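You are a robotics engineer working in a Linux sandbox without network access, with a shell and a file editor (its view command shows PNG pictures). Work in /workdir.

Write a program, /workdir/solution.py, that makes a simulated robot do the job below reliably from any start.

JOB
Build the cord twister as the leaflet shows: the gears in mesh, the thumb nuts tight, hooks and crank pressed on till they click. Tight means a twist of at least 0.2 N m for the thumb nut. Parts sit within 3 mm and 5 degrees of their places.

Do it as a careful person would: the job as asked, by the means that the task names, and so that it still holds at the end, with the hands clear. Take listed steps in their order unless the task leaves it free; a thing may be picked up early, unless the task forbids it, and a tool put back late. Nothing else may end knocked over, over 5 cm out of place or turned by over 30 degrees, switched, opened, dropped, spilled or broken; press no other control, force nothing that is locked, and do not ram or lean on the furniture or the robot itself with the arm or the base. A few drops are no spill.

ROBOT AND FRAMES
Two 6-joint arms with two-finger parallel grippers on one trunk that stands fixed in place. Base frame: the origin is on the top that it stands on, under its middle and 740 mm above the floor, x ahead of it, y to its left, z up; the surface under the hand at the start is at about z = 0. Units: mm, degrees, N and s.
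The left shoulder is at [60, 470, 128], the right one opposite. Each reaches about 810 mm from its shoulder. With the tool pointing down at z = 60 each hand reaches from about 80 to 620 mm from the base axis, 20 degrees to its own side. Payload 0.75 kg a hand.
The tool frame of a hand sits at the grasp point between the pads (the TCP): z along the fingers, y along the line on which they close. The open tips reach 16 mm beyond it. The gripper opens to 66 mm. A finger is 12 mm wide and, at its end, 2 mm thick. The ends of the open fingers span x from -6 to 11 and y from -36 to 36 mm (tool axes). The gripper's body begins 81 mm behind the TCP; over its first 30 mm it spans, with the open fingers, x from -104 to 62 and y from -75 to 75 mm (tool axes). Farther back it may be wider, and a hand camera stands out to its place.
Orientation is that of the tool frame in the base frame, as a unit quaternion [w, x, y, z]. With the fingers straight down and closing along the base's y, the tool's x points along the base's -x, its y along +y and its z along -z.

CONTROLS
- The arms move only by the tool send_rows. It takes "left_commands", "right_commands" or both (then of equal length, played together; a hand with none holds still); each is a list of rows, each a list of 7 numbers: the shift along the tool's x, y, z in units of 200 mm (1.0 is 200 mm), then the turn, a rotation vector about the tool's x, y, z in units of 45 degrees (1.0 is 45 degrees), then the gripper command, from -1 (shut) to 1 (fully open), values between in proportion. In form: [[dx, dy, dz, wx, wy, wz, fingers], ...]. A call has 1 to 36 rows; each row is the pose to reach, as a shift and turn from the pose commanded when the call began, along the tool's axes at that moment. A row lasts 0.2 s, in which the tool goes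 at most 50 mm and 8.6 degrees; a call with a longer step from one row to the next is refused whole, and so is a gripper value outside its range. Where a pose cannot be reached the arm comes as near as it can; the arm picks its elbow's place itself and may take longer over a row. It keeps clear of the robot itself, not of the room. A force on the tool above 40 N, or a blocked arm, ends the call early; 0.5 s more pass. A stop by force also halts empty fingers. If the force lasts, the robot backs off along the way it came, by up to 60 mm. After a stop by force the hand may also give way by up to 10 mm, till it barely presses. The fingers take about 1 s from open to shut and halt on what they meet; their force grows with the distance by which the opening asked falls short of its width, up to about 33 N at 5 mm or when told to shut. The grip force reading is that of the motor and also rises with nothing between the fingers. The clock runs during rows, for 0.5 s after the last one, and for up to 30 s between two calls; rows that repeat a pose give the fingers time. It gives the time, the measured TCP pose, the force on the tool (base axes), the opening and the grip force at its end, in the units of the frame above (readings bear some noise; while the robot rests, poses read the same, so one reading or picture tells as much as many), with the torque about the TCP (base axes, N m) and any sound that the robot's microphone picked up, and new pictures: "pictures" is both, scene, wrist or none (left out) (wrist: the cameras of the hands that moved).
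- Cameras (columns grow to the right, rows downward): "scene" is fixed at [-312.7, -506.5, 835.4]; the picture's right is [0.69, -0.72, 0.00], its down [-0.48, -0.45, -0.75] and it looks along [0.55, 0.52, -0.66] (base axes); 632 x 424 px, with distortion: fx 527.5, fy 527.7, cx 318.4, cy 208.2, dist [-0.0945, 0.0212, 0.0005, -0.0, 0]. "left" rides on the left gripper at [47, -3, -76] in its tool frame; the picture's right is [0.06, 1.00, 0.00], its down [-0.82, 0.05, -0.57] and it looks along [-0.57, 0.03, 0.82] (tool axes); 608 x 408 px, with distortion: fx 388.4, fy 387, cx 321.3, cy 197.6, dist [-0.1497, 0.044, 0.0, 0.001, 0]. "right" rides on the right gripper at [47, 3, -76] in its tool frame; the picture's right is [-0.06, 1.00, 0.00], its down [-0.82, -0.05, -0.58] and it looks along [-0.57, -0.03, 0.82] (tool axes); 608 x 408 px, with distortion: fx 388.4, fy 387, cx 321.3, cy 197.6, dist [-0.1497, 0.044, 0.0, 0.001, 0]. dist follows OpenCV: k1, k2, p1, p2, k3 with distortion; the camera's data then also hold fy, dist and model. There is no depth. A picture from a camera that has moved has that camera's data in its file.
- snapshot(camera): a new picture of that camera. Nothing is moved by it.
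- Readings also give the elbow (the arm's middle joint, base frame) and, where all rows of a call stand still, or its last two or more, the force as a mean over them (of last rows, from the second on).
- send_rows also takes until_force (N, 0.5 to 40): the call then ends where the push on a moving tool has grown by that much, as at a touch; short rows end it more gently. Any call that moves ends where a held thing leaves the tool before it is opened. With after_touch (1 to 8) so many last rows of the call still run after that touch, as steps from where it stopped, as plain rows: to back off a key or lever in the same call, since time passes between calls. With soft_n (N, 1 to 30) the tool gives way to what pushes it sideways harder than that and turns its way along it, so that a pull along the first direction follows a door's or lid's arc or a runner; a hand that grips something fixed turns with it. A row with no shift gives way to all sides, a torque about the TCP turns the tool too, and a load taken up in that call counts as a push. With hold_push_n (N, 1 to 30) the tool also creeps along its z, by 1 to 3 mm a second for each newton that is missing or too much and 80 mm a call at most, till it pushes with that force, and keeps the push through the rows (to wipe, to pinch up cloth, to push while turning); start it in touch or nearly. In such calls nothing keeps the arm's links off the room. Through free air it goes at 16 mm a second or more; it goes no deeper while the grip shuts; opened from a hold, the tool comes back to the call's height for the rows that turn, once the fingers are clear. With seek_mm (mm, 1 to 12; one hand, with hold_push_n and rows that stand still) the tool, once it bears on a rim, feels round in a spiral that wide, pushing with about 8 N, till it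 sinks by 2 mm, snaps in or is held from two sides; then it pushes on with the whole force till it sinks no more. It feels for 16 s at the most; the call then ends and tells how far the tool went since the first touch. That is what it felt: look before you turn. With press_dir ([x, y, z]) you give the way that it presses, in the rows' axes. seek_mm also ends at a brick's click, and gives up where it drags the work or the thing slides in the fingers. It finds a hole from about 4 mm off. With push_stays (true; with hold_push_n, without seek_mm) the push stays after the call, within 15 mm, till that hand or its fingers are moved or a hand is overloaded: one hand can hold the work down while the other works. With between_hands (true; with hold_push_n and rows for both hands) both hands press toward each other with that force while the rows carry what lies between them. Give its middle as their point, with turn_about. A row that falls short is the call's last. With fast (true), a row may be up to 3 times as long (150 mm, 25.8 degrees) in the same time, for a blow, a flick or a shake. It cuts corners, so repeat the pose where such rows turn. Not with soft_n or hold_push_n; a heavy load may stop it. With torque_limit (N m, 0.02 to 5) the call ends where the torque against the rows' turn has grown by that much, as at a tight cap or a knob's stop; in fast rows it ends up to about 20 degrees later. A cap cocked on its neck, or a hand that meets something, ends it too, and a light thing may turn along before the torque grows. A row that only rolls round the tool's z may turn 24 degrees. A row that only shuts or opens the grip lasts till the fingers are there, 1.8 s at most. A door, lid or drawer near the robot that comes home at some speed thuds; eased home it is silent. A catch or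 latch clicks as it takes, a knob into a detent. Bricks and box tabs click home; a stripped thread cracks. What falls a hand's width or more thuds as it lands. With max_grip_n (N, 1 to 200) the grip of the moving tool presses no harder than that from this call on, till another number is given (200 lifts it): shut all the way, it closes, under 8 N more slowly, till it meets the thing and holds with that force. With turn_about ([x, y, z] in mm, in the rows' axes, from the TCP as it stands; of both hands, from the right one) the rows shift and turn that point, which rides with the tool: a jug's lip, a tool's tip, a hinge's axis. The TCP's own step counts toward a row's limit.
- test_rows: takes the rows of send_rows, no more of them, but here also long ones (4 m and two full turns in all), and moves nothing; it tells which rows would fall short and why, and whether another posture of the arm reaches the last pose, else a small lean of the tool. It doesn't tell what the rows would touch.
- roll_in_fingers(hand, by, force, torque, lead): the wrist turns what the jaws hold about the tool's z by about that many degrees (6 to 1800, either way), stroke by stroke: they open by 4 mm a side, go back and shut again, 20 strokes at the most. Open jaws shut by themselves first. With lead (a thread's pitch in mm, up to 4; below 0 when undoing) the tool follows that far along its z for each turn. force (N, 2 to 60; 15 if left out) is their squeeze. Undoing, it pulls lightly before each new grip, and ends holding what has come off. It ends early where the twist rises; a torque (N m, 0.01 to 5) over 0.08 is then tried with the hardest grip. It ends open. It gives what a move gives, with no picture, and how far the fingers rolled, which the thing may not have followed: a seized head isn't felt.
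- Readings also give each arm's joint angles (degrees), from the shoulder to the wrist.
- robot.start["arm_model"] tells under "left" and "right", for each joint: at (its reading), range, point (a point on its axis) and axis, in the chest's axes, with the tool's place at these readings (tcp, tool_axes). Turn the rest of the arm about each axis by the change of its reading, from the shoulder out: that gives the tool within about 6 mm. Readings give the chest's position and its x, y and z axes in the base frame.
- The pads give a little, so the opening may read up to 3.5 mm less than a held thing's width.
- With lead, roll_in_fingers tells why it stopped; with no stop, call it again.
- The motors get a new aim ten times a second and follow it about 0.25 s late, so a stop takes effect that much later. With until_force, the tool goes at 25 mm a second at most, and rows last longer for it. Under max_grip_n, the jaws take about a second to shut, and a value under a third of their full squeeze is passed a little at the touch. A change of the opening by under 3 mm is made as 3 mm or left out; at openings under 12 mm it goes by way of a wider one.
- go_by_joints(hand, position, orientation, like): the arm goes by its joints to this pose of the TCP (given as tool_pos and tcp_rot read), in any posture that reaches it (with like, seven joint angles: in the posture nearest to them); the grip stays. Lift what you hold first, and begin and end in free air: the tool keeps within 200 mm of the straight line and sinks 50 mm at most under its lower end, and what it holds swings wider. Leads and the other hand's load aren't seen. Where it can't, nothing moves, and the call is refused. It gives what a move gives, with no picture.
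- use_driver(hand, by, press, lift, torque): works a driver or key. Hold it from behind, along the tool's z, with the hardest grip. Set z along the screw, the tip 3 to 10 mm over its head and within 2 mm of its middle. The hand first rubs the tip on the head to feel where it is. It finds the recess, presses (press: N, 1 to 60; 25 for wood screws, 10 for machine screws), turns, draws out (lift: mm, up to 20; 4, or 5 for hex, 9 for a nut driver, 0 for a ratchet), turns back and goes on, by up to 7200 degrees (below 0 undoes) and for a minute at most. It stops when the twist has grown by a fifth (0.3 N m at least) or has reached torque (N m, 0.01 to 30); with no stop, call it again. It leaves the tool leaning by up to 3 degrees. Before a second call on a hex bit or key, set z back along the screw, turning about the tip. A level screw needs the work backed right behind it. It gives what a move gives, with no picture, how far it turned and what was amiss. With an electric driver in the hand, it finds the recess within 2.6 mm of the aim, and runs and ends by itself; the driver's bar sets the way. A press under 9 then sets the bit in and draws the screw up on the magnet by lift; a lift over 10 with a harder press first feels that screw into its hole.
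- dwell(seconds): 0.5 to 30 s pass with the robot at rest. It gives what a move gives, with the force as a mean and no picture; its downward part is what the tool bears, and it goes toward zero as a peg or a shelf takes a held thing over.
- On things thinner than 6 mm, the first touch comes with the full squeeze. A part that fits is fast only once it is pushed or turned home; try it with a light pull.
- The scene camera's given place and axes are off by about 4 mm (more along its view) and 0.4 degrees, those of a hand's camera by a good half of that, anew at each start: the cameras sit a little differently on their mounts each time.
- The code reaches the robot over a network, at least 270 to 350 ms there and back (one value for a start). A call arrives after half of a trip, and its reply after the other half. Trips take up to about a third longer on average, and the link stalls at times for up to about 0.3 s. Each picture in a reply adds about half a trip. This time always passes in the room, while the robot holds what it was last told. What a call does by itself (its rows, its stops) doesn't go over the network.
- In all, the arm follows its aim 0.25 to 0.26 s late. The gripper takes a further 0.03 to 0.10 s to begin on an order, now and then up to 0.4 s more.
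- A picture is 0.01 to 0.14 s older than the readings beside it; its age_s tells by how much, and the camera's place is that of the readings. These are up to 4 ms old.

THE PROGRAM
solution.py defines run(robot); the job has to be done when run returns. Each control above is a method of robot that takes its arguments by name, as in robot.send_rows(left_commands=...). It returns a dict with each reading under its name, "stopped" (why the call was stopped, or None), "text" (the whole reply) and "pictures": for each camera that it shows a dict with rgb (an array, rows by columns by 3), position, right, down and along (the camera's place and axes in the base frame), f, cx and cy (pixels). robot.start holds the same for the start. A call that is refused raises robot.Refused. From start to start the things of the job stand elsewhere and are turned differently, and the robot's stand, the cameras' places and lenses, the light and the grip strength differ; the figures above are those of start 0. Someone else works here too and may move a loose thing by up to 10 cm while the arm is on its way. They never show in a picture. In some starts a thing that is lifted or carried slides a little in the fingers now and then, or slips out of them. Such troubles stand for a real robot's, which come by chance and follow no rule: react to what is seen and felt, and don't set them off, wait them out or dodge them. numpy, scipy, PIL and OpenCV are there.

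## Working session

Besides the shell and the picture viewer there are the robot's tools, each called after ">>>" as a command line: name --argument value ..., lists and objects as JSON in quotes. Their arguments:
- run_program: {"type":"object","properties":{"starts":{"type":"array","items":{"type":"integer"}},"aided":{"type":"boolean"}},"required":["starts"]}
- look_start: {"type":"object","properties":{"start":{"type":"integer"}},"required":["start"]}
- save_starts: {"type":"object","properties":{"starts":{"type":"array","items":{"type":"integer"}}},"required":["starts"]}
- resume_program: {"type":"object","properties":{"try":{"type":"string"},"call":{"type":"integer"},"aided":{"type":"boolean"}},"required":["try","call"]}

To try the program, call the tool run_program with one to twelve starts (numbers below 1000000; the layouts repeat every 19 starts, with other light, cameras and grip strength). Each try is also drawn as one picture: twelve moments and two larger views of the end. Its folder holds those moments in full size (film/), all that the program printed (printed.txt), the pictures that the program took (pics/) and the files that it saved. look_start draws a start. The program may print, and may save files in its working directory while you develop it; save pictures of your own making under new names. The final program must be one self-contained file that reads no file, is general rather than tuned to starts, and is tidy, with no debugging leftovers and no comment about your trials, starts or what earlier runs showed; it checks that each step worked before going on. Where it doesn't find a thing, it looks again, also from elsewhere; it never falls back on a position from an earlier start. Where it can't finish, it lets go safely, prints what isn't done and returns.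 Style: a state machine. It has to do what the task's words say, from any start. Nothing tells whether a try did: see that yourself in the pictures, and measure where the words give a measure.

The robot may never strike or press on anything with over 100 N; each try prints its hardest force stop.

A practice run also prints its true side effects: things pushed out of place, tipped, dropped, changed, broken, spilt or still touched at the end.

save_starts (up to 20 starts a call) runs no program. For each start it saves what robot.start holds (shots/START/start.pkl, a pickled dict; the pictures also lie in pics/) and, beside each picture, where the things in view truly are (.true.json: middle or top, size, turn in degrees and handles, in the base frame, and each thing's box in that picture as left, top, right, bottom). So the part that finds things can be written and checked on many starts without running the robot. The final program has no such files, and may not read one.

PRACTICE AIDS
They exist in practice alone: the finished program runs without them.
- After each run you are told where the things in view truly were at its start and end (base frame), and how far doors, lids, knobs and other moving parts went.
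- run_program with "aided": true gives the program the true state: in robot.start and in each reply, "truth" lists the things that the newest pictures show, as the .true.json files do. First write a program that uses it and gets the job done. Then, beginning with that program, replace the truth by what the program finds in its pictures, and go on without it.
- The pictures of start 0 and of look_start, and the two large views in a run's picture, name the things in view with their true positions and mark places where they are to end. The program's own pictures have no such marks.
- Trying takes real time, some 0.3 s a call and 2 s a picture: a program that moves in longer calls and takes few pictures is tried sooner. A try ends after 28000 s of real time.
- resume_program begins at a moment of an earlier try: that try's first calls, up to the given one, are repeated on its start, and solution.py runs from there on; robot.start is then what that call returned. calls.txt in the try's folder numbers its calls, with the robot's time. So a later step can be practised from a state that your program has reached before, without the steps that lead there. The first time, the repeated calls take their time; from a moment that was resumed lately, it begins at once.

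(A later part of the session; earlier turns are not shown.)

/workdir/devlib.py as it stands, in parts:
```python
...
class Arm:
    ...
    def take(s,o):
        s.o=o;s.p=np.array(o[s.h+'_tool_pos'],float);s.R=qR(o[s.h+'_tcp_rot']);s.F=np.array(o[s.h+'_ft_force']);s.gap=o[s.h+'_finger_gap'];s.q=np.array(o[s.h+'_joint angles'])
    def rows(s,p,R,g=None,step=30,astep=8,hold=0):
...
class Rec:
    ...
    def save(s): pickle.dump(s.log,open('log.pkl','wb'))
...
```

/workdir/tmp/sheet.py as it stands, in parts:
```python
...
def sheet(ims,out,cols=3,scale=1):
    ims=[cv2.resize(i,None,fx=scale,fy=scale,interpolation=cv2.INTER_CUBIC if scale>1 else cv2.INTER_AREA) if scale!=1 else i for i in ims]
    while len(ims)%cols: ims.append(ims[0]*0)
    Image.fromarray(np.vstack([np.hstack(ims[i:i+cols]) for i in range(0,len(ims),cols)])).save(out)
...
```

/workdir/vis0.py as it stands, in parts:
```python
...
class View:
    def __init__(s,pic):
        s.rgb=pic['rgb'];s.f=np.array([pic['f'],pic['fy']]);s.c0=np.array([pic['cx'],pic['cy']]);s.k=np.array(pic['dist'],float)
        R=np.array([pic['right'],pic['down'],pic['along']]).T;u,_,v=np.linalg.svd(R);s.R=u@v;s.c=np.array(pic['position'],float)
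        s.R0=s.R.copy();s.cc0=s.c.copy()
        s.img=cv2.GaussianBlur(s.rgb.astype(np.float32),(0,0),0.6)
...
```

View /workdir/tmp/a.png

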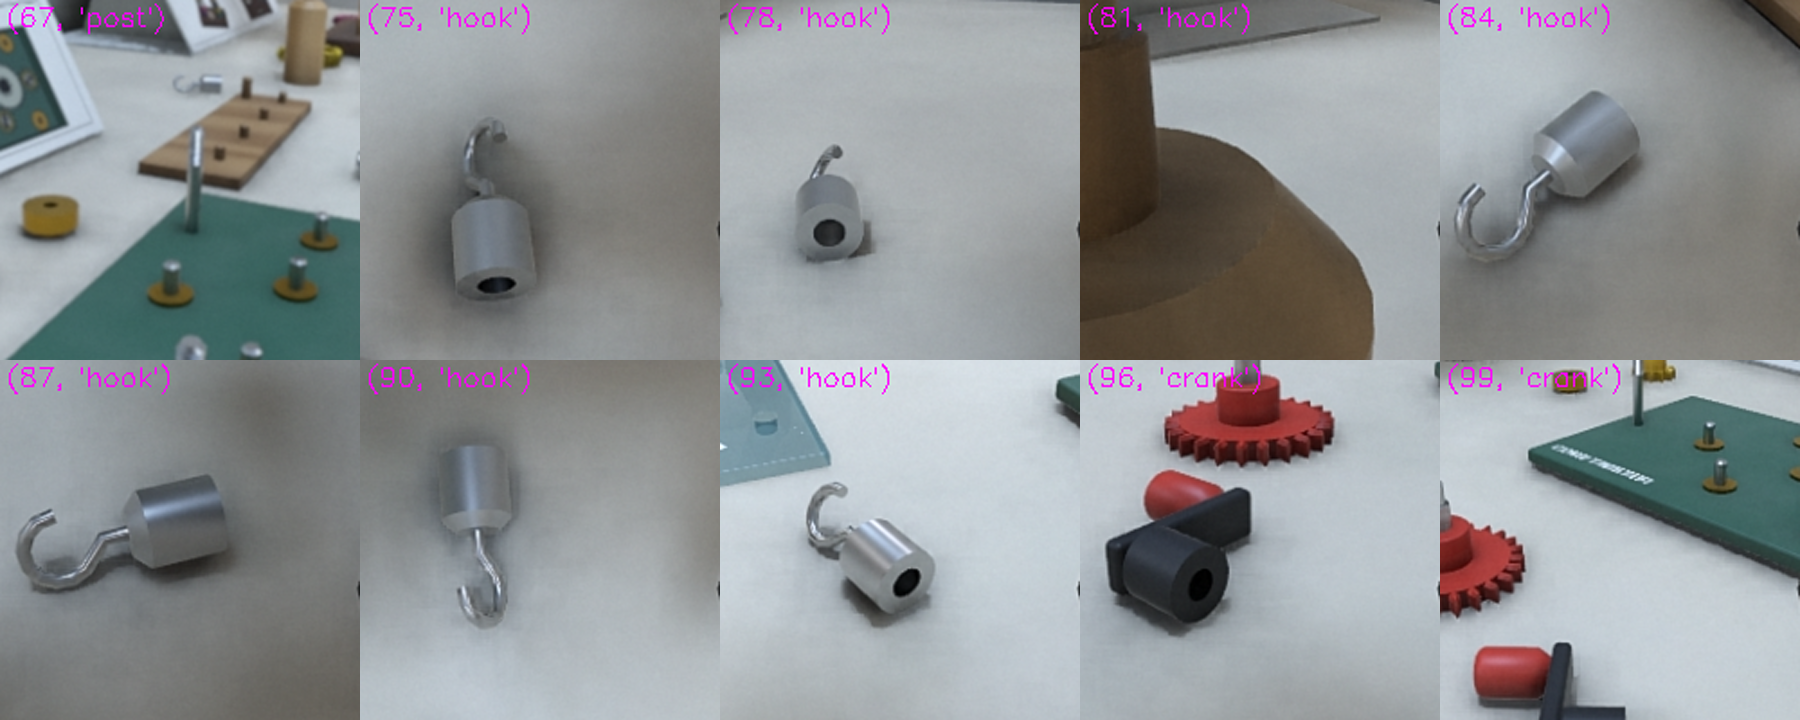

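View /workdir/tmp/b.png

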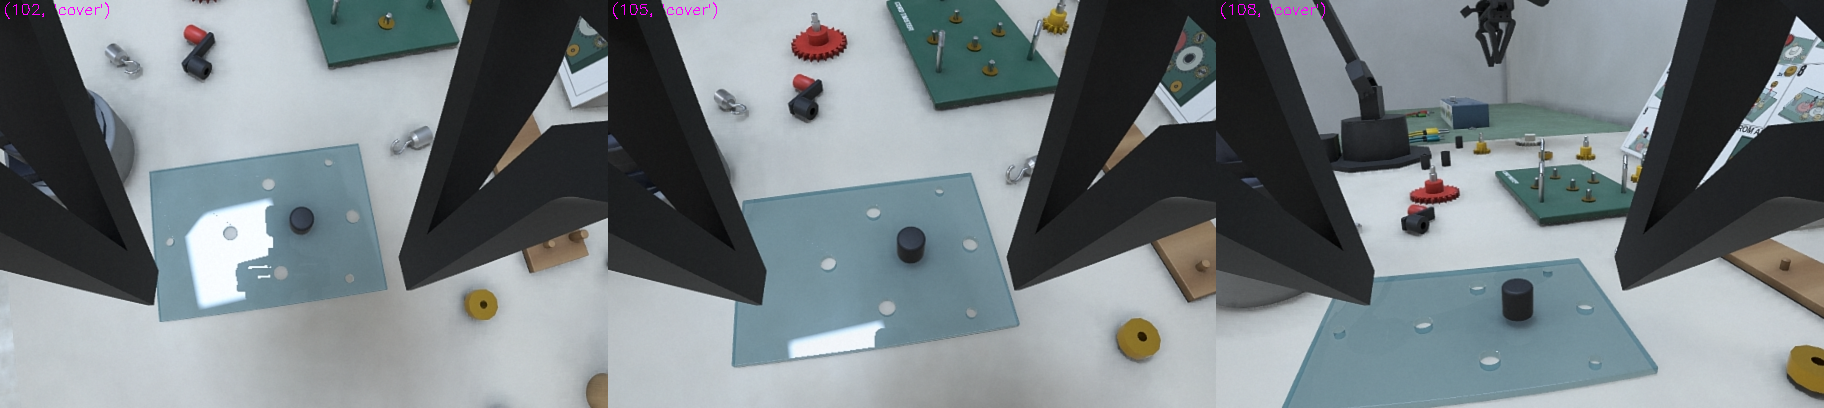

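```bash
cd /workdir; python3 - <<'E'
from tmp.sheet import *
ims=[]
xs=np.arange(760,-100,-2.9);ys=np.arange(720,-420,-2.9);X,Y=np.meshgrid(xs,ys,indexing='ij');P=np.stack([X,Y,0*X],-1)
for s in range(19):
    v=View(pickle.load(open(f'shots/{s}/start.pkl','rb'))['pictures']['scene']);uv=v.px(P).astype(np.float32)
    im=cv2.remap(v.rgb,uv[...,0],uv[...,1],cv2.INTER_LINEAR)
    for x in (0,500): im[int((760-x)/2.9),::3]=(255,0,0)
    for y in (-300,0,350): im[::3,int((720-y)/2.9)]=(255,0,0)
    ims.append(lab(im,s))
sheet(ims,'tmp/a.png',5)
E
```

```text
(no output)
```

View /workdir/tmp/a.png

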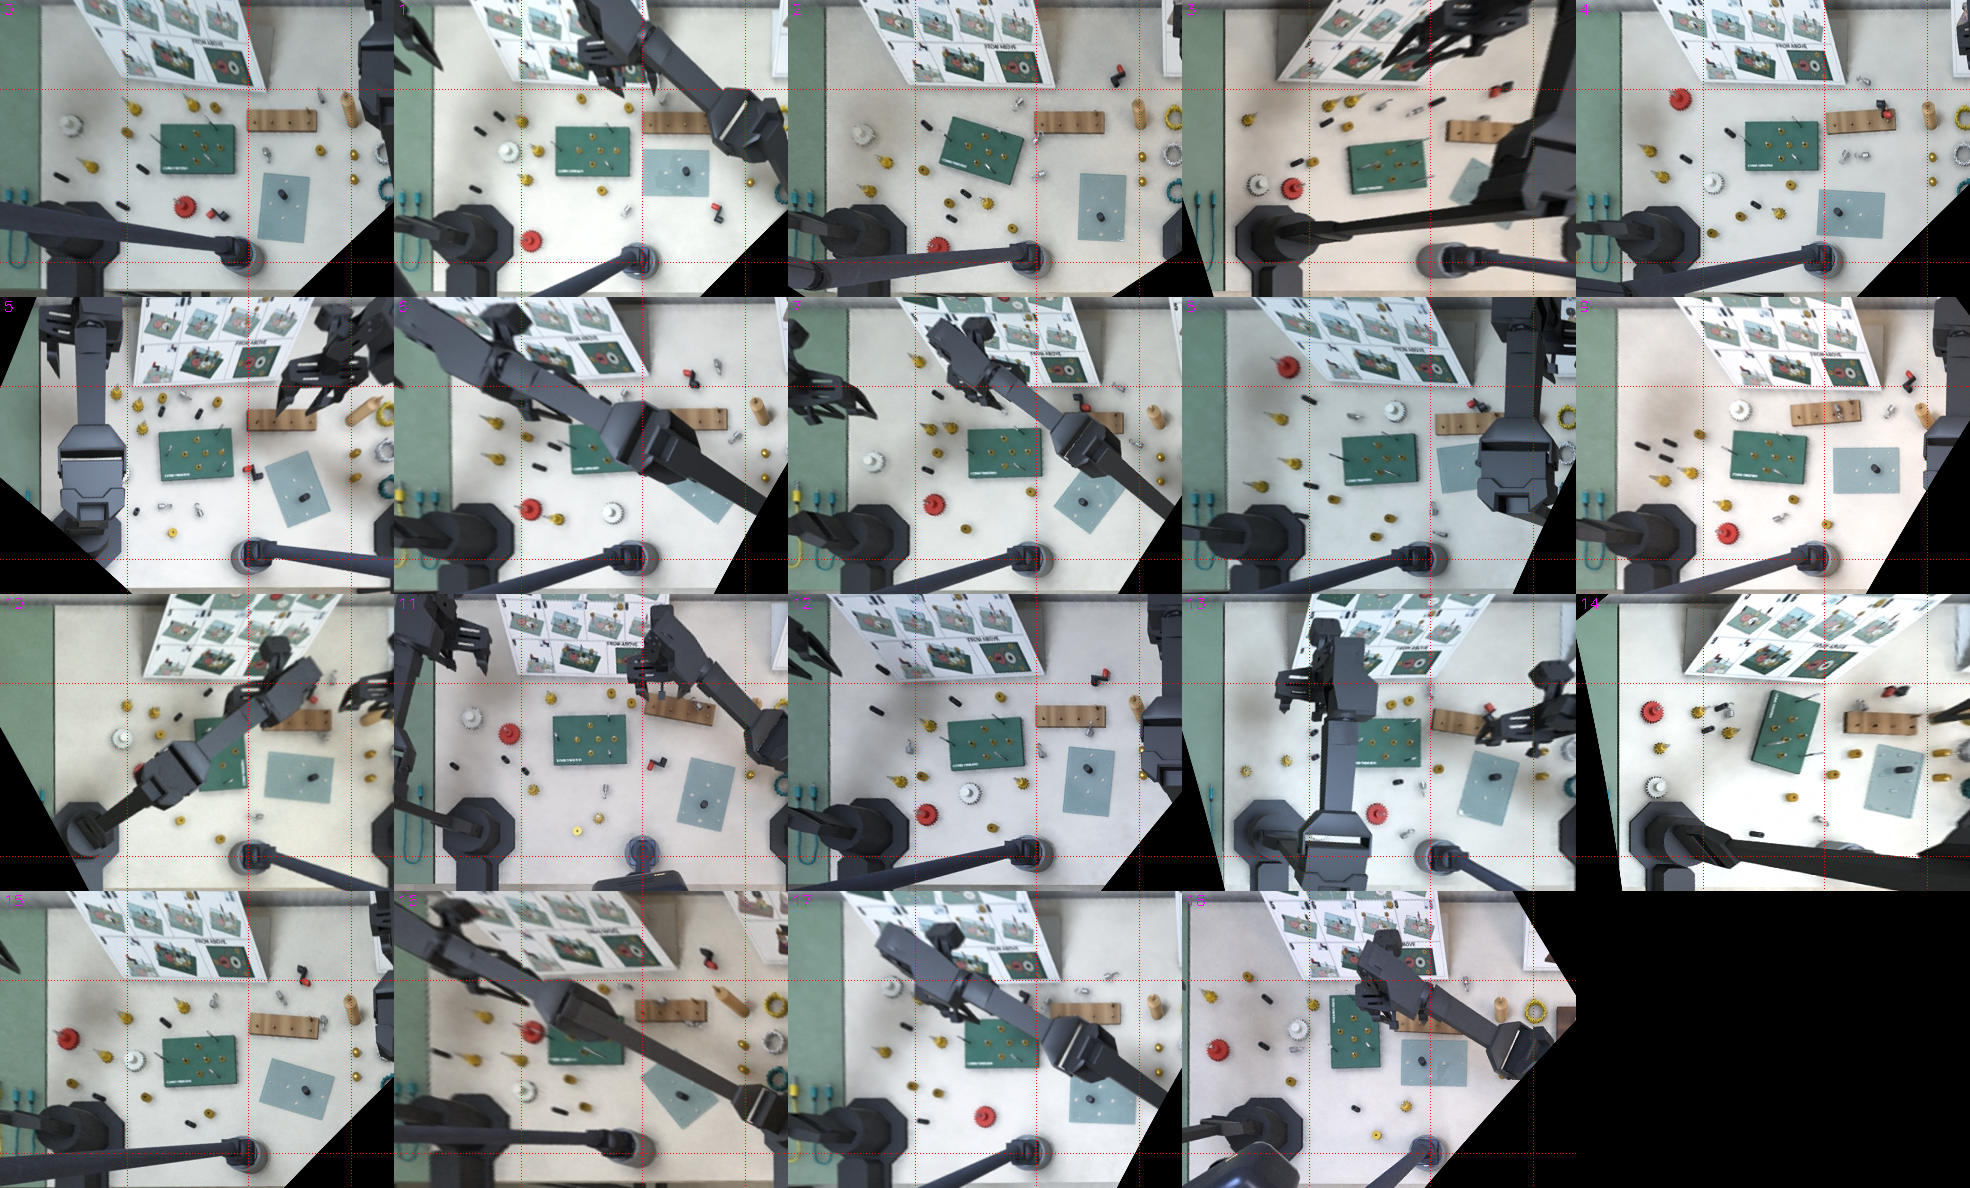

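```bash
mkdir -p /workdir/src; cd /workdir; cat > src/a_geometry.py <<'E'
import cv2
import numpy as np
from scipy.spatial.transform import Rotation

cv2.setNumThreads(1)

# ---------------------------------------------------------------------------
# Frames and arm kinematics (mm, degrees)
# ---------------------------------------------------------------------------

X, Y, Z = np.eye(3)
DOWN = np.diag([-1.0, 1.0, -1.0])
SHOULDER = {"left": np.array([60.0, 470.0, 128.0]), "right": np.array([60.0, -470.0, 128.0])}
UPPER_ARM, FOREARM, HAND = np.array([60.0, 0.0, 300.0]), 300.0, 200.0
JOINT_LOW = np.array([-170.0, -100.0, 16.0, -165.0, 18.0, -168.0])
JOINT_HIGH = np.array([170.0, 67.0, 174.0, 165.0, 122.0, 168.0])


def turn(vector):
    """Rotation matrix of a rotation vector in degrees."""
    return cv2.Rodrigues(np.radians(np.asarray(vector, float)))[0]


def turn_of(matrix):
    return np.degrees(Rotation.from_matrix(matrix[:3, :3]).as_rotvec())


def frame(place=(0, 0, 0), rotation=None):
    pose = np.eye(4)
    pose[:3, 3] = place
    if rotation is not None:
        pose[:3, :3] = rotation
    return pose


def flat(place, yaw=0.0):
    return frame(place, turn(Z * yaw))


def inv(pose):
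    return frame(-pose[:3, :3].T @ pose[:3, 3], pose[:3, :3].T)


def apply(pose, points):
    return np.asarray(points, float) @ pose[:3, :3].T + pose[:3, 3]


def shifted(pose, by):
    return frame(pose[:3, 3] + by, pose[:3, :3])


def nudged(pose, step):
    """The pose shifted by step[:3] and turned about its own origin by step[3:], in outer axes."""
    return frame(pose[:3, 3] + step[:3], turn(step[3:]) @ pose[:3, :3])


def step_between(old, new):
    return np.r_[new[:3, 3] - old[:3, 3], turn_of(new[:3, :3] @ old[:3, :3].T)]


def wrap(angle, period=360.0):
    return (angle + period / 2) % period - period / 2


def heading(vector):
    return np.degrees(np.arctan2(vector[1], vector[0]))


def towards(angle):
    return np.array([np.cos(np.radians(angle)), np.sin(np.radians(angle)), 0.0])


def norm(vector):
    return np.linalg.norm(vector, axis=-1)


def unit(vector):
    return vector / (norm(vector)[..., None] + 1e-12)


def tilt_of(pose):
    return np.degrees(np.arccos(np.clip(pose[2, 2], -1, 1)))


def hand_turn(yaw, pitch=0.0):
    """Fingers down with the camera looking towards yaw; a positive pitch lowers the camera's side."""
    return turn(Z * yaw) @ turn(-Y * pitch) @ DOWN


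def chain(side, joints):
    """Tool pose, and a point on each joint's axis with that axis."""
    waist = turn(Z * joints[0])
    upper = waist @ turn(Y * joints[1])
    fore = upper @ turn(Y * joints[2])
    roll = fore @ turn(Z * joints[3])
    tool = roll @ turn(Y * joints[4]) @ turn(Z * joints[5])
    elbow = SHOULDER[side] + upper @ UPPER_ARM
    wrist = elbow + fore[:, 2] * FOREARM
    points = np.array([SHOULDER[side], SHOULDER[side], elbow, wrist, wrist, wrist])
    axes = np.array([Z, waist[:, 1], waist[:, 1], fore[:, 2], roll[:, 1], tool[:, 2]])
    return frame(wrist + tool[:, 2] * HAND, tool), points, axes


def forward(side, joints):
    return chain(side, joints)[0]


def inverse(side, pose):
    """Elbow-up joint angles of a tool pose, or None where the arm is too short."""
    wrist = pose[:3, 3] - pose[:3, 2] * HAND - SHOULDER[side]
    span, upper = norm(wrist), norm(UPPER_ARM)
    if not 30 < span < upper + FOREARM - 0.5:
        return None
    slope = np.degrees(np.arctan2(norm(wrist[:2]), wrist[2]))
    rise = np.degrees(np.arccos((upper ** 2 + span ** 2 - FOREARM ** 2) / (2 * upper * span)))
    drop = np.degrees(np.arccos((FOREARM ** 2 + span ** 2 - upper ** 2) / (2 * FOREARM * span)))
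    shoulder = slope - rise - np.degrees(np.arctan2(UPPER_ARM[0], UPPER_ARM[2]))
    rest = (turn(Z * heading(wrist)) @ turn(Y * (slope + drop))).T @ pose[:3, :3]
    return np.array([heading(wrist), shoulder, slope + drop - shoulder, heading(rest[:, 2]), tilt_of(rest),
                     heading([-rest[2, 0], rest[2, 1]])])


def within_limits(joints):
    return joints is not None and bool(np.all((joints > JOINT_LOW) & (joints < JOINT_HIGH)))

E
cat > src/b_vision.py <<'E'

# ---------------------------------------------------------------------------
# Pictures, and fitting the outline of a known shape to them
# ---------------------------------------------------------------------------


class View:
    """One picture with its lens and the pose of its camera."""

    def __init__(self, picture, camera, fingers=()):
        self.image = cv2.GaussianBlur(picture["rgb"].astype(np.float32), (0, 0), 0.6)
        self.focal = np.array([picture["f"], picture.get("fy", picture["f"])], float)
        self.centre = np.array([picture["cx"], picture["cy"]], float)
        self.dist = np.array(picture.get("dist", np.zeros(5)), float)
        self.camera = camera
        self.hidden = np.zeros(self.image.shape[:2], np.uint8)
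        for corners in fingers:
            cv2.fillConvexPoly(self.hidden, cv2.convexHull(np.int32(self.pixels(corners))), 1)

    @property
    def eye(self):
        return self.camera[:3, 3]

    def pixels(self, points):
        seen = (np.asarray(points, float) - self.eye) @ self.camera[:3, :3]
        depth = np.maximum(seen[..., 2], 1.0)
        x, y = seen[..., 0] / depth, seen[..., 1] / depth
        k1, k2, p1, p2, k3 = self.dist
        r = np.minimum(x * x + y * y, 1.5)
        gain = 1 + r * (k1 + r * (k2 + r * k3))
        x, y = np.clip(x, -30, 30), np.clip(y, -30, 30)
        bent = [x * gain + 2 * p1 * x * y + p2 * (r + 2 * x * x), y * gain + p1 * (r + 2 * y * y) + 2 * p2 * x * y]
        return np.stack(bent, -1) * self.focal + self.centre

    def rays(self, pixels):
        pixels = np.asarray(pixels, float)
        lens = np.array([[self.focal[0], 0, self.centre[0]], [0, self.focal[1], self.centre[1]], [0, 0, 1]])
        plain = cv2.undistortPoints(pixels.reshape(-1, 1, 2), lens, self.dist)[:, 0]
        return (np.c_[plain, np.ones(len(plain))] @ self.camera[:3, :3].T).reshape(pixels.shape[:-1] + (3,))

    def at_height(self, pixels, z):
        ray = self.rays(pixels)
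        return self.eye + ray * (z - self.eye[2]) / np.minimum(ray[..., 2:], -1e-3)

    def inside(self, pixels, margin=2):
        rows, columns = self.hidden.shape
        u, v = pixels[..., 0], pixels[..., 1]
        return (u > margin) & (u < columns - 1 - margin) & (v > margin) & (v < rows - 1 - margin)

    def lookup(self, table, pixels):
        rows, columns = self.hidden.shape
        return table[np.clip(np.round(pixels[..., 1]).astype(int), 0, rows - 1),
                     np.clip(np.round(pixels[..., 0]).astype(int), 0, columns - 1)]

    def clear(self, pixels):
        return self.inside(pixels) & (self.lookup(self.hidden, pixels) == 0)

    def colours(self, pixels, image=None):
        grid = np.float32(pixels if pixels.ndim == 3 else pixels[None])
        found = cv2.remap(self.image if image is None else image, grid[..., 0], grid[..., 1], cv2.INTER_LINEAR,
                          borderMode=cv2.BORDER_REPLICATE)
        return found if pixels.ndim == 3 else found[0]


def level(colour):
    return (colour[..., 0] + colour[..., 1] + colour[..., 2]) / 3 + 20


def yellowness(colour):
    return ((colour[..., 0] + colour[..., 1]) / 2 - colour[..., 2]) / level(colour)


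def redness(colour):
    return (colour[..., 0] - colour[..., 1]) / level(colour)


def greenness(colour):
    return (colour[..., 1] - colour[..., 0]) / level(colour)


def blueness(colour):
    return (colour[..., 2] - colour[..., 0]) / level(colour)


def lightness(colour):
    return np.log(level(colour))


def darkness(colour):
    return -lightness(colour)


# For each paint: what falls when its outline is crossed outwards (None: any change), and by how much at least.
PAINTS = {"green": (greenness, 0.07), "yellow": (yellowness, 0.12), "red": (redness, 0.12),
          "black": (darkness, 0.16), "white": (None, 0.035), "steel": (None, 0.05), "glass": (blueness, 0.035),
          "wood": (yellowness, 0.08), "finger": (darkness, 0.25)}


class Solid:
    """A convex piece of a thing. Its outline is measured in pictures if it has a paint."""

    def __init__(self, corners, paint=None, weight=1.0, hides=True):
        self.corners, self.paint, self.weight, self.hides = np.asarray(corners, float), paint, weight, hides

    def moved(self, pose, weight=1.0):
        return Solid(apply(pose, self.corners), self.paint, self.weight * weight, self.hides)


def ring(radius, z, count=32, at=(0, 0)):
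    angle = np.arange(count) * 2 * np.pi / count
    return np.c_[at[0] + radius * np.cos(angle), at[1] + radius * np.sin(angle), np.full(count, float(z))]


def drum(paint, *rings, at=(0, 0), **options):
    """A round convex piece through rings of (radius, height)."""
    return Solid(np.vstack([ring(radius, z, at=at) for radius, z in rings]), paint, **options)


def block(paint, xs, ys, zs, **options):
    return Solid([(x, y, z) for x in xs for y in ys for z in zs], paint, **options)


def outline(view, solids, pose, others=(), spacing=3.0):
    """Points on the visible outline of a thing: place in its frame, outward direction in the picture, paint, weight."""
    placed = [solid.moved(pose) for solid in solids] + list(others)
    hulls = []
    tops = np.full(view.hidden.shape, -1e3, np.float32)
    paints = np.full(view.hidden.shape, -1, np.int8)
    names = list(PAINTS)
    for solid in placed:
        pixels = view.pixels(solid.corners)
        order = cv2.convexHull(np.float32(pixels), returnPoints=False)[:, 0]
        hulls.append((order, pixels[order]))
    for index in np.argsort([solid.corners[:, 2].max() for solid in placed]):
        solid = placed[index]
        if solid.hides:
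            polygon = np.int32(np.round(np.clip(hulls[index][1], -3000, 3000) * 16))
            cv2.fillConvexPoly(tops, polygon, float(solid.corners[:, 2].max()), shift=4)
            cv2.fillConvexPoly(paints, polygon, names.index(solid.paint) if solid.paint else 99, shift=4)
    found = []
    for solid, (order, polygon) in zip(solids, hulls):
        if not solid.paint or not solid.weight:
            continue
        ends = solid.corners[np.r_[order, order[0]]]
        run = np.r_[0, np.cumsum(norm(np.roll(polygon, -1, 0) - polygon))]
        marks = np.arange(spacing / 2, run[-1], max(spacing, run[-1] / 260))
        edge = np.searchsorted(run, marks, "right") - 1
        share = (marks - run[edge]) / (run[edge + 1] - run[edge])
        along = ends[edge + 1] - ends[edge]
        found.append(np.c_[ends[edge] + along * share[:, None], unit(along),
                           np.tile([names.index(solid.paint), solid.weight, solid.hides], (len(edge), 1))])
    found = np.vstack(found)
    points = apply(pose, found[:, :3])
    pixels = view.pixels(points)
    along = unit(view.pixels(points + 0.05 * found[:, 3:6] @ pose[:3, :3].T) - pixels)
    normals = np.c_[along[:, 1], -along[:, 0]]
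    outer, inner = pixels + 2.0 * normals, pixels - 1.5 * normals
    keep = view.clear(pixels + 3 * normals) & view.clear(pixels - 3 * normals)
    keep &= (view.lookup(tops, outer) < points[:, 2] + 0.5) & (view.lookup(paints, outer) != found[:, 6])
    keep &= np.where(found[:, 8] > 0, view.lookup(paints, inner) == found[:, 6],
                     view.lookup(tops, inner) < points[:, 2] + 0.5)
    return found[keep, :3], normals[keep], found[keep, 6].astype(int), found[keep, 7]


def find_edges(view, pixels, normals, paints, reach):
    """Offset of the best edge along each normal, and whether there is one."""
    steps = np.arange(-reach - 3, reach + 3.01, 0.5)
    lines = pixels[:, None] + normals[:, None] * steps[None, :, None]
    colours = view.colours(lines)
    fall = np.zeros((len(pixels), len(steps) - 12))
    for index, (measure, least) in enumerate(PAINTS.values()):
        mine = paints == index
        if not mine.any():
            continue
        before, after = colours[mine, 3:-9], colours[mine, 9:-3]
        if measure is None:
            fall[mine] = norm(before - after) / (0.87 * (level(before) + level(after))) / least
        else:
            fall[mine] = (measure(before) - measure(after)) / least
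    fall *= view.clear(lines[:, 3:-9]) & view.clear(lines[:, 9:-3])
    best = (fall * (1 - 0.4 * (steps[6:-6] / reach) ** 2)).argmax(1)
    rows = np.arange(len(pixels))
    window = colours[rows[:, None], best[:, None] + np.arange(13)]
    change = window[:, 1:4].mean(1) - window[:, 9:12].mean(1)
    slope = np.maximum((-np.diff(window, axis=1) * change[:, None]).sum(-1), 0) ** 2
    slope *= np.exp(-0.5 * ((np.arange(12) - 5.5) / 5) ** 2)
    fine = (slope * (np.arange(12) - 5.5) / 2).sum(1) / (slope.sum(1) + 1e-9)
    return steps[best + 6] + fine, fall[rows, best] > 1


class Fit:
    """The pose of a thing that best explains the edges in some views.

    spread is the doubt about the guess, as six figures (shift and turn) or as a covariance, in the axes and about
    the origin of the guess. support is the share of the expected outline that lies on an edge.
    """

    def __init__(self, views, solids, guess, spread, reaches=(10, 6, 3, 2), others=()):
        spread = np.asarray(spread, float)
        prior = np.diag(1 / spread ** 2) if spread.ndim == 1 else np.linalg.inv(spread)
        self.pose, self.step, self.support, self.count = guess, np.zeros(6), 0.0, 0
        self.evidence, self.doubt = np.zeros((6, 6)), np.linalg.inv(prior)
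        for reach in reaches:
            edges, expected = [], 0.0
            for view in views:
                points, normals, paints, weights = outline(view, solids, self.pose, others)
                if len(points):
                    pixels = view.pixels(apply(self.pose, points))
                    offsets, good = find_edges(view, pixels, normals, paints, reach)
                    found = pixels + normals * offsets[:, None]
                    edges.append((view, points[good], normals[good], found[good], weights[good]))
                    expected += weights.sum()
            if sum(len(edge[1]) for edge in edges) < 6:
                self.support, self.count = 0.0, 0
                return
            weights = np.concatenate([edge[4] for edge in edges])
            for attempt in range(4):
                misses = self._misses(edges, guess, self.step)
                if attempt == 0:
                    slopes = np.array([self._misses(edges, guess, self.step + 0.01 * axis) - misses
                                       for axis in np.eye(6)]).T / 0.01
                trust = weights / (1 + (misses / max(0.6, reach / (2 + attempt))) ** 2) ** 2
                self.evidence = slopes.T @ (slopes * trust[:, None])
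                self.step -= np.linalg.solve(self.evidence + prior, slopes.T @ (trust * misses) + prior @ self.step)
            self.pose = guess @ frame(self.step[:3], turn(self.step[3:]))
            near = abs(self._misses(edges, guess, self.step)) < 1.0
            self.support, self.count = weights[near].sum() / expected, int(near.sum())
        self.doubt = np.linalg.inv(self.evidence + prior)

    @staticmethod
    def _misses(edges, guess, step):
        pose = guess @ frame(step[:3], turn(step[3:]))
        return np.concatenate([((view.pixels(apply(pose, points)) - found) * normals).sum(1)
                               for view, points, normals, found, _ in edges])

E
cat > build.py <<'E'
import sys,glob
parts=sorted(glob.glob('/workdir/src/[a-z]_*.py'))
txt='\n'.join(open(p).read().rstrip('\n')+'\n' for p in parts)
open('/workdir/core.py','w').write(txt)
if len(sys.argv)>1:
    tail='' if sys.argv[1]=='final' else '\n\n'+open('/workdir/dev/devhead.py').read()+'\n'+open(sys.argv[1]).read()
    open('/workdir/solution.py','w').write(txt+tail)
E
mkdir -p dev; python3 build.py; cat > dv.py <<'E'
import sys,pickle,json,glob,time
sys.path.insert(0,'/workdir')
from core import *
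import core
from PIL import Image
np.set_printoptions(suppress=True,linewidth=200,precision=2)
def given(p):
    R=np.array([p['right'],p['down'],p['along']]).T;u,_,v=np.linalg.svd(R);return frame(p['position'],u@v)
def tool(o,h):
    q=o[h+'_tcp_rot'];return frame(o[h+'_tool_pos'],Rotation.from_quat([*q[1:],q[0]]).as_matrix())
def load(run): return pickle.load(open(f'/workdir/runs/{run}/log.pkl','rb'))
def sheet(ims,out='/workdir/tmp/a.png',cols=3,scale=1):
    ims=[cv2.resize(i,None,fx=scale,fy=scale,interpolation=cv2.INTER_CUBIC if scale>1 else cv2.INTER_AREA) if scale!=1 else i for i in ims]
    H=max(i.shape[0] for i in ims);W=max(i.shape[1] for i in ims)
    ims=[np.pad(i,((0,H-i.shape[0]),(0,W-i.shape[1]),(0,0))) for i in ims]
    while len(ims)%cols: ims.append(ims[0]*0)
    Image.fromarray(np.vstack([np.hstack(ims[i:i+cols]) for i in range(0,len(ims),cols)])).save(out)
def lab(im,t):
    im=np.ascontiguousarray(im);cv2.putText(im,str(t),(3,14),0,0.45,(255,0,255),1);return im
def overlay(v,solids,pose,others=(),crop=None,scale=2,text='',gain=1):
    im=np.clip(v.image*gain,0,255).astype(np.uint8);im=cv2.resize(im,None,fx=scale,fy=scale,interpolation=cv2.INTER_CUBIC if scale>1 else cv2.INTER_AREA)
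    P,n,pa,w=outline(v,solids,pose,others);uv=v.pixels(apply(pose,P))
    for u in uv: cv2.circle(im,tuple(np.int32(((u+0.5)*scale-0.5)*16)),8,(0,255,255),-1,cv2.LINE_AA,4)
    if crop:
        c=v.pixels(apply(pose,np.vstack([s.corners for s in solids])));c=(c.min(0)+c.max(0))/2*scale;k=int(crop*scale/2)
        im=np.pad(im,((k,k),(k,k),(0,0)));c=np.clip(np.int32(c),0,[im.shape[1]-2*k,im.shape[0]-2*k]);im=im[c[1]:c[1]+2*k,c[0]:c[0]+2*k]
    return lab(im[::-1,::-1].copy(),text)
E
python3 - <<'E'
from dv import *
log=load('005_start0')
# finger silhouettes: corners
ims=[]
for i in (0,1,2,3):
    p=log[i]['o']['pictures']['left'];print(log[i]['o']['left_finger_gap'])
    v=View(p,inv(tool(log[i]['o'],'left'))@given(p))
    im=np.clip(p['rgb'].astype(float)**0.6*9,0,255).astype(np.uint8)
    g=log[i]['o']['left_finger_gap']/2
    im=cv2.resize(im,None,fx=3,fy=3,interpolation=cv2.INTER_CUBIC)
    for s in (-1,1):
        for x in (-6,6):
            for z in (16,0):
                u=v.pixels([x,s*g,z]);cv2.circle(im,tuple(np.int32(u*3+1)),3,(255,0,0) if z else (0,255,0),-1)
    ims.append(im[::-1,::-1][500:1000,400:1400])
sheet(ims,cols=2,scale=0.8)
E
```

```text
66.0
33.0
17.0
0.0
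```

View /workdir/tmp/a.png

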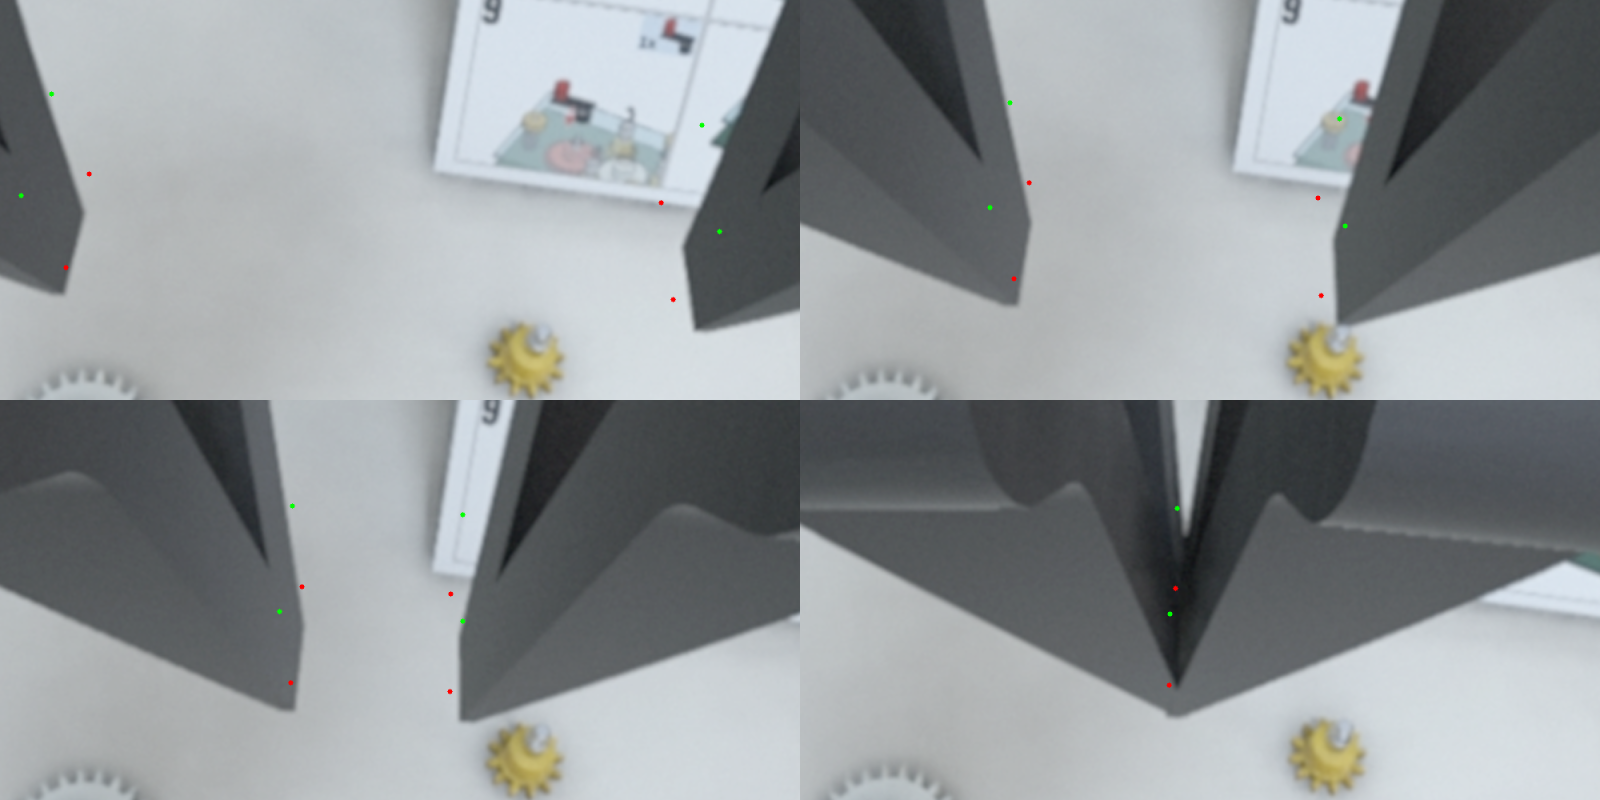

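```bash
cd /workdir; cat >> dv.py <<'E'
from scipy.spatial import cKDTree
def shapefit(items,build,g,gprior,reaches=(6,4,3,2,2),verbose=True):
    """items: [views, guess, spread, extra]; build(g,extra)->solids"""
    g=np.array(g,float);g0=g.copy();gp=np.array(gprior,float);poses=[it[1] for it in items]
    for k,reach in enumerate(reaches):
        S=np.diag(1/gp**2);b=(g-g0)/gp**2;rs=[];fits=[]
        for it in items:
            f=Fit(it[0],build(g,it[3]),it[1],it[2],reaches=(20,12,8,5,3,2) if len(it)<5 else it[4]);fits.append(f)
            A=[];B=[];r=[]
            for v in it[0]:
                P,n,pa,w=outline(v,build(g,it[3]),f.pose);uv=v.pixels(apply(f.pose,P));off,ok=find_edges(v,uv,n,pa,reach);P,n,uv,off=P[ok],n[ok],uv[ok],off[ok]
                A.append(np.array([((v.pixels(apply(f.pose@frame(e[:3],turn(e[3:])),P))-uv)*n).sum(1)/0.01 for e in np.eye(6)*0.01]).T);r.append(-off);Bs=[]
                for e in np.eye(len(g))*0.05:
                    P2,n2,_,_=outline(v,build(g+e,it[3]),f.pose);u2=v.pixels(apply(f.pose,P2));d,j=cKDTree(u2).query(uv)
                    Bs.append(np.where((d<1)&((n2[j]*n).sum(1)>0.97),((u2[j]-uv)*n).sum(1),0)/0.05)
                B.append(np.array(Bs).T)
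            A,B,r=np.vstack(A),np.vstack(B),np.concatenate(r);w=1/(1+(r/max(reach/3,.6))**2);rs.append(r);A=A*w[:,None];B=B*w[:,None];r=r*w
            Pi=np.diag(1/np.array(it[2],float)**2);Hi=np.linalg.inv(A.T@A+Pi);S+=B.T@B-B.T@A@Hi@A.T@B;b+=B.T@r-B.T@A@Hi@(A.T@r+Pi@f.step)
        g=g-np.linalg.solve(S,b)
    if verbose: print(g,'+-',np.sqrt(np.diag(np.linalg.inv(S))),'med',np.median(abs(np.concatenate(rs))).round(2),'support',np.array([f.support for f in fits]))
    return g,fits
E
python3 - <<'E'
from dv import *
items=[]
for s in range(19):
    st=pickle.load(open(f'shots/{s}/start.pkl','rb'))
    for h in ('left','right'):
        p=st['pictures'][h];M=inv(tool(st,h))@given(p);items.append([[View(p,M)],np.eye(4),[2,2,2,.2,.2,.2],st[h+'_finger_gap']/2])
        if s<3: print(M[:3,3],turn_of(M))
def build(g,half):
    xa,xb,zt,t,xf,yf,xn,yn,y0=g
    P=np.array([(xa,0,zt),(xb,0,zt),(xb,t,zt),(xf,yf,-45),(xn,yn,-45),(xf,yn,-45)])+[0,half+y0,0]
    return [Solid(P,'finger'),Solid(P*[1,-1,1],'finger')]
g,f=shapefit(items,build,[-4,7,16,1.2,-13,3,15,25,0],[3,3,3,1,10,10,10,10,.01],reaches=(14,10,6,4,3,2))
S=np.array([x.step for x in f]);print(S.mean(0),S.std(0));print(S[:6])
for h in (0,1):
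    Ms=[it[0][0].camera for it in items[h::2]];print(np.mean([m[:3,3] for m in Ms],0),np.std([m[:3,3] for m in Ms],0),Rotation.from_matrix([m[:3,:3] for m in Ms]).mean().as_matrix().round(4).tolist())
sheet([overlay(items[i][0][0],build(g,33),f[i].pose,scale=1) for i in (0,1,5)])
E
```

```text
[ 46.79  -2.4  -76.28] [-28.04 -26.49  83.65]
[ 47.31   2.13 -75.57] [-26.99 -28.55  90.22]
[ 46.98  -2.43 -76.28] [-28.19 -26.31  83.55]
[ 47.28   2.25 -75.41] [-26.99 -28.47  90.04]
[ 47.03  -2.49 -76.28] [-28.07 -26.41  83.57]
[ 46.4    2.42 -75.49] [-26.88 -28.46  90.2 ]
[ -1.58   8.38  12.59   1.75 -15.71   2.34  20.38  25.04  -0.  ] +- [0.04 0.05 0.08 0.1  0.06 0.03 0.09 0.32 0.01] med 0.09 support [0.8  0.79 0.8  0.75 0.79 0.78 0.81 0.8  0.8  0.82 0.79 0.79 0.8  0.76 0.79 0.69 0.77 0.79 0.8  0.78 0.8  0.78 0.75 0.73 0.78 0.78 0.8  0.76 0.72 0.7  0.79 0.81 0.78 0.78 0.78 0.74 0.7  0.68]
[-0.23 -0.16  3.84 -0.01  0.01 -0.01] [1.92 1.21 2.4  0.17 0.13 0.16]
[[ 1.56 -1.31  1.93 -0.04  0.19  0.12]
 [ 0.57  1.21  6.34  0.12  0.1  -0.05]
 [ 0.85 -0.15  3.95 -0.04  0.28 -0.21]
 [-1.58  3.    7.73 -0.1  -0.11 -0.55]
 [ 1.09 -0.94  2.89  0.12  0.14 -0.04]
 [-1.52  0.46  5.72  0.06  0.04 -0.1 ]]
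[ 47.05  -2.73 -76.2 ] [0.18 0.22 0.14] [[0.0603, -0.8164, -0.5743], [0.9982, 0.0492, 0.0349], [-0.0002, -0.5753, 0.8179]]
[ 47.11   2.71 -75.49] [0.48 0.44 0.13] [[-0.059, -0.8166, -0.5742], [0.9983, -0.0487, -0.0333], [-0.0008, -0.5752, 0.818]]
```

View /workdir/tmp/a.png

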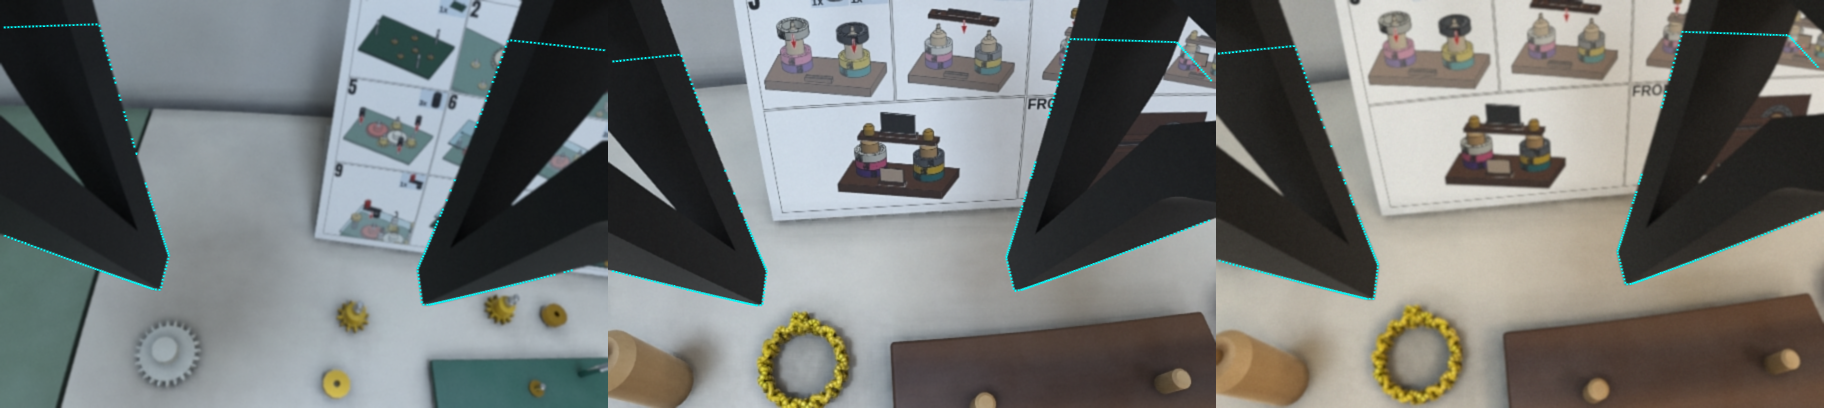

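```bash
cd /workdir; cat > tmp/parts.py <<'E'
import sys; sys.path.insert(0,'/workdir')
from dv import *
log=load('005_start0')
def view(i):
    o=log[i]['o'];h=log[i]['h'];T=tool(o,h);p=o['pictures'][h];M=inv(T)@given(p);a=inverse(h,T)
    if h=='left': T=forward(h,a+[.74,-.07,.93,-2.79,-1.31,.93])@frame([3.5,1.15,-4.3],turn([.09,-.86,.93]))
    else: T=nudged(T,np.array([2,-4,2,1.3,1.1,0]))
    P=np.array([(-2,0,16.2),(7.9,0,16.2),(7.9,1.7,16.2),(-26,4,-75),(20.1,25,-41.3),(30,40,-70),(-26,60,-70)])+[0,33,0]
    return View(p,T@M,[apply(T,P),apply(T,P*[1,-1,1])])
def coarse(vs,solids,guess,rng=12,yaws=(0,),sp=(4,4,3,1,1,3)):
    best=None
    for dx in np.arange(-rng,rng+1,4):
        for dy in np.arange(-rng,rng+1,4):
            for y in yaws:
                f=Fit(vs,solids,shifted(guess,[dx,dy,0])@flat((0,0,0),y),sp,(8,4,2))
                if best is None or f.support>best.support: best=f
    return best.pose
def teeth(paint,n,rr,rt,w0,w1,w2,h):
    P=np.array([(r,s*w/2,z) for r,w in ((rr-.5,w0),((rr+rt)/2,w1),(rt,w2)) for s in (-1,1) for z in (0,h)])
    return [Solid(apply(flat((0,0,0),k*360/n),P),paint) for k in range(n)]
def small(g,_):
    rr,w0,w1,w2,h,rh,hh,r1,h1,r2,c=g
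    return teeth('yellow',12,rr,17,w0,w1,w2,h)+[drum('yellow',(rr,0),(rr,h)),drum('yellow',(rh,h),(rh,hh)),drum('steel',(r1,hh),(r1,h1)),drum('steel',(r2,h1),(r2,42-c),(r2-c,42))]
def big(paint):
  def f(g,_):
    rr,w0,w1,w2,h,rh,hh,r1,h1,r2,c=g
    s=teeth(paint,24,rr,32,w0,w1,w2,h)+[drum(paint,(rr,0),(rr,h)),drum(paint if paint=='red' else 'steel',(rh,h),(rh,hh))]
    return s+([drum('steel',(r1,hh),(r1,h1)),drum('steel',(r2,h1),(r2,42-c),(r2-c,42))] if paint=='red' else [])
  return f
if __name__=='__main__':
  ims=[]
  def run(name,build,g,gp,specs,yaws):
    items=[]
    for i,c in specs:
        v=view(i);items.append([[v],coarse([v],build(g,0),flat(c),8,yaws),[5,5,4,1,1,5],0,(6,4,3,2)])
    print(name);g,f=shapefit(items,build,g,gp,(4,3,3,2,2))
    for it,x in zip(items,f): print('   ',x.pose[:3,3],turn_of(x.pose));ims.append(overlay(it[0][0],build(g,0),x.pose,crop=180,scale=2,gain=1.3))
  run('small',small,[12,3.5,3,1.5,8,10,22,4.25,32,3.5,1],[2]*11,[(16,(263,445,0)),(25,(263,445,0)),(34,(430,321,0)),(37,(430,321,0))],(0,10,20))
  run('crank',big('red'),[27,3.5,3,1.5,8,11,22,4.25,32,3.5,1],[2]*11,[(40,(150,177,0)),(46,(150,177,0)),(96,(150,177,0))],(0,5,10))
  run('middle',big('white'),[27,3.5,3,1.5,8,12,22,4.25,32,3.5,1],[2]*11,[(7,(382,505,0)),(10,(382,505,0)),(13,(382,505,0))],(0,5,10))
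  sheet(ims,cols=5)
E
time python3 tmp/parts.py
```

```text
small
[12.03  3.25  3.16  1.45  6.44  9.76 20.94  4.68 31.44  3.44  2.22] +- [0.13 0.31 0.17 0.18 0.26 0.11 0.26 0.08 0.49 0.09 0.4 ] med 0.27 support [0.88 0.95 0.98 0.89]
    [255.68 444.69   2.7 ] [-0.55 -0.76 13.51]
    [260.26 441.84   4.82] [ 0.38  0.39 13.47]
    [423.46 321.53   2.37] [ 0.17 -0.14  5.7 ]
    [421.12 322.83  -0.82] [0.57 0.07 5.21]
crank
[27.13  4.39  3.44  1.56  6.48 11.69 20.85  4.71 31.31  3.52  1.75] +- [0.11 0.27 0.14 0.17 0.38 0.28 0.34 0.11 0.56 0.17 0.71] med 0.24 support [0.88 0.96 0.9 ]
    [149.47 184.29  -0.15] [-0.18 -0.24  5.47]
    [150.7  180.78   3.59] [ 0.74 -0.39  5.46]
    [146.05 174.07  -0.62] [ 0.93 -0.07  5.89]
middle
[27.12  3.62  2.76  1.25  6.91 11.88 20.67  4.25 32.    3.5   1.  ] +- [0.09 0.26 0.14 0.15 0.36 0.06 0.42 2.   2.   2.   2.  ] med 0.33 support [0.66 0.33 0.92]
    [375.01 501.02   3.89] [ 0.02 -0.73  9.27]
    [369.96 504.28   2.88] [ 0.68 -0.41 -4.85]
    [379.43 501.06   4.47] [-0.5  -1.22  9.2 ]
real	0m15.331s
user	0m15.320s
sys	0m0.080s
```

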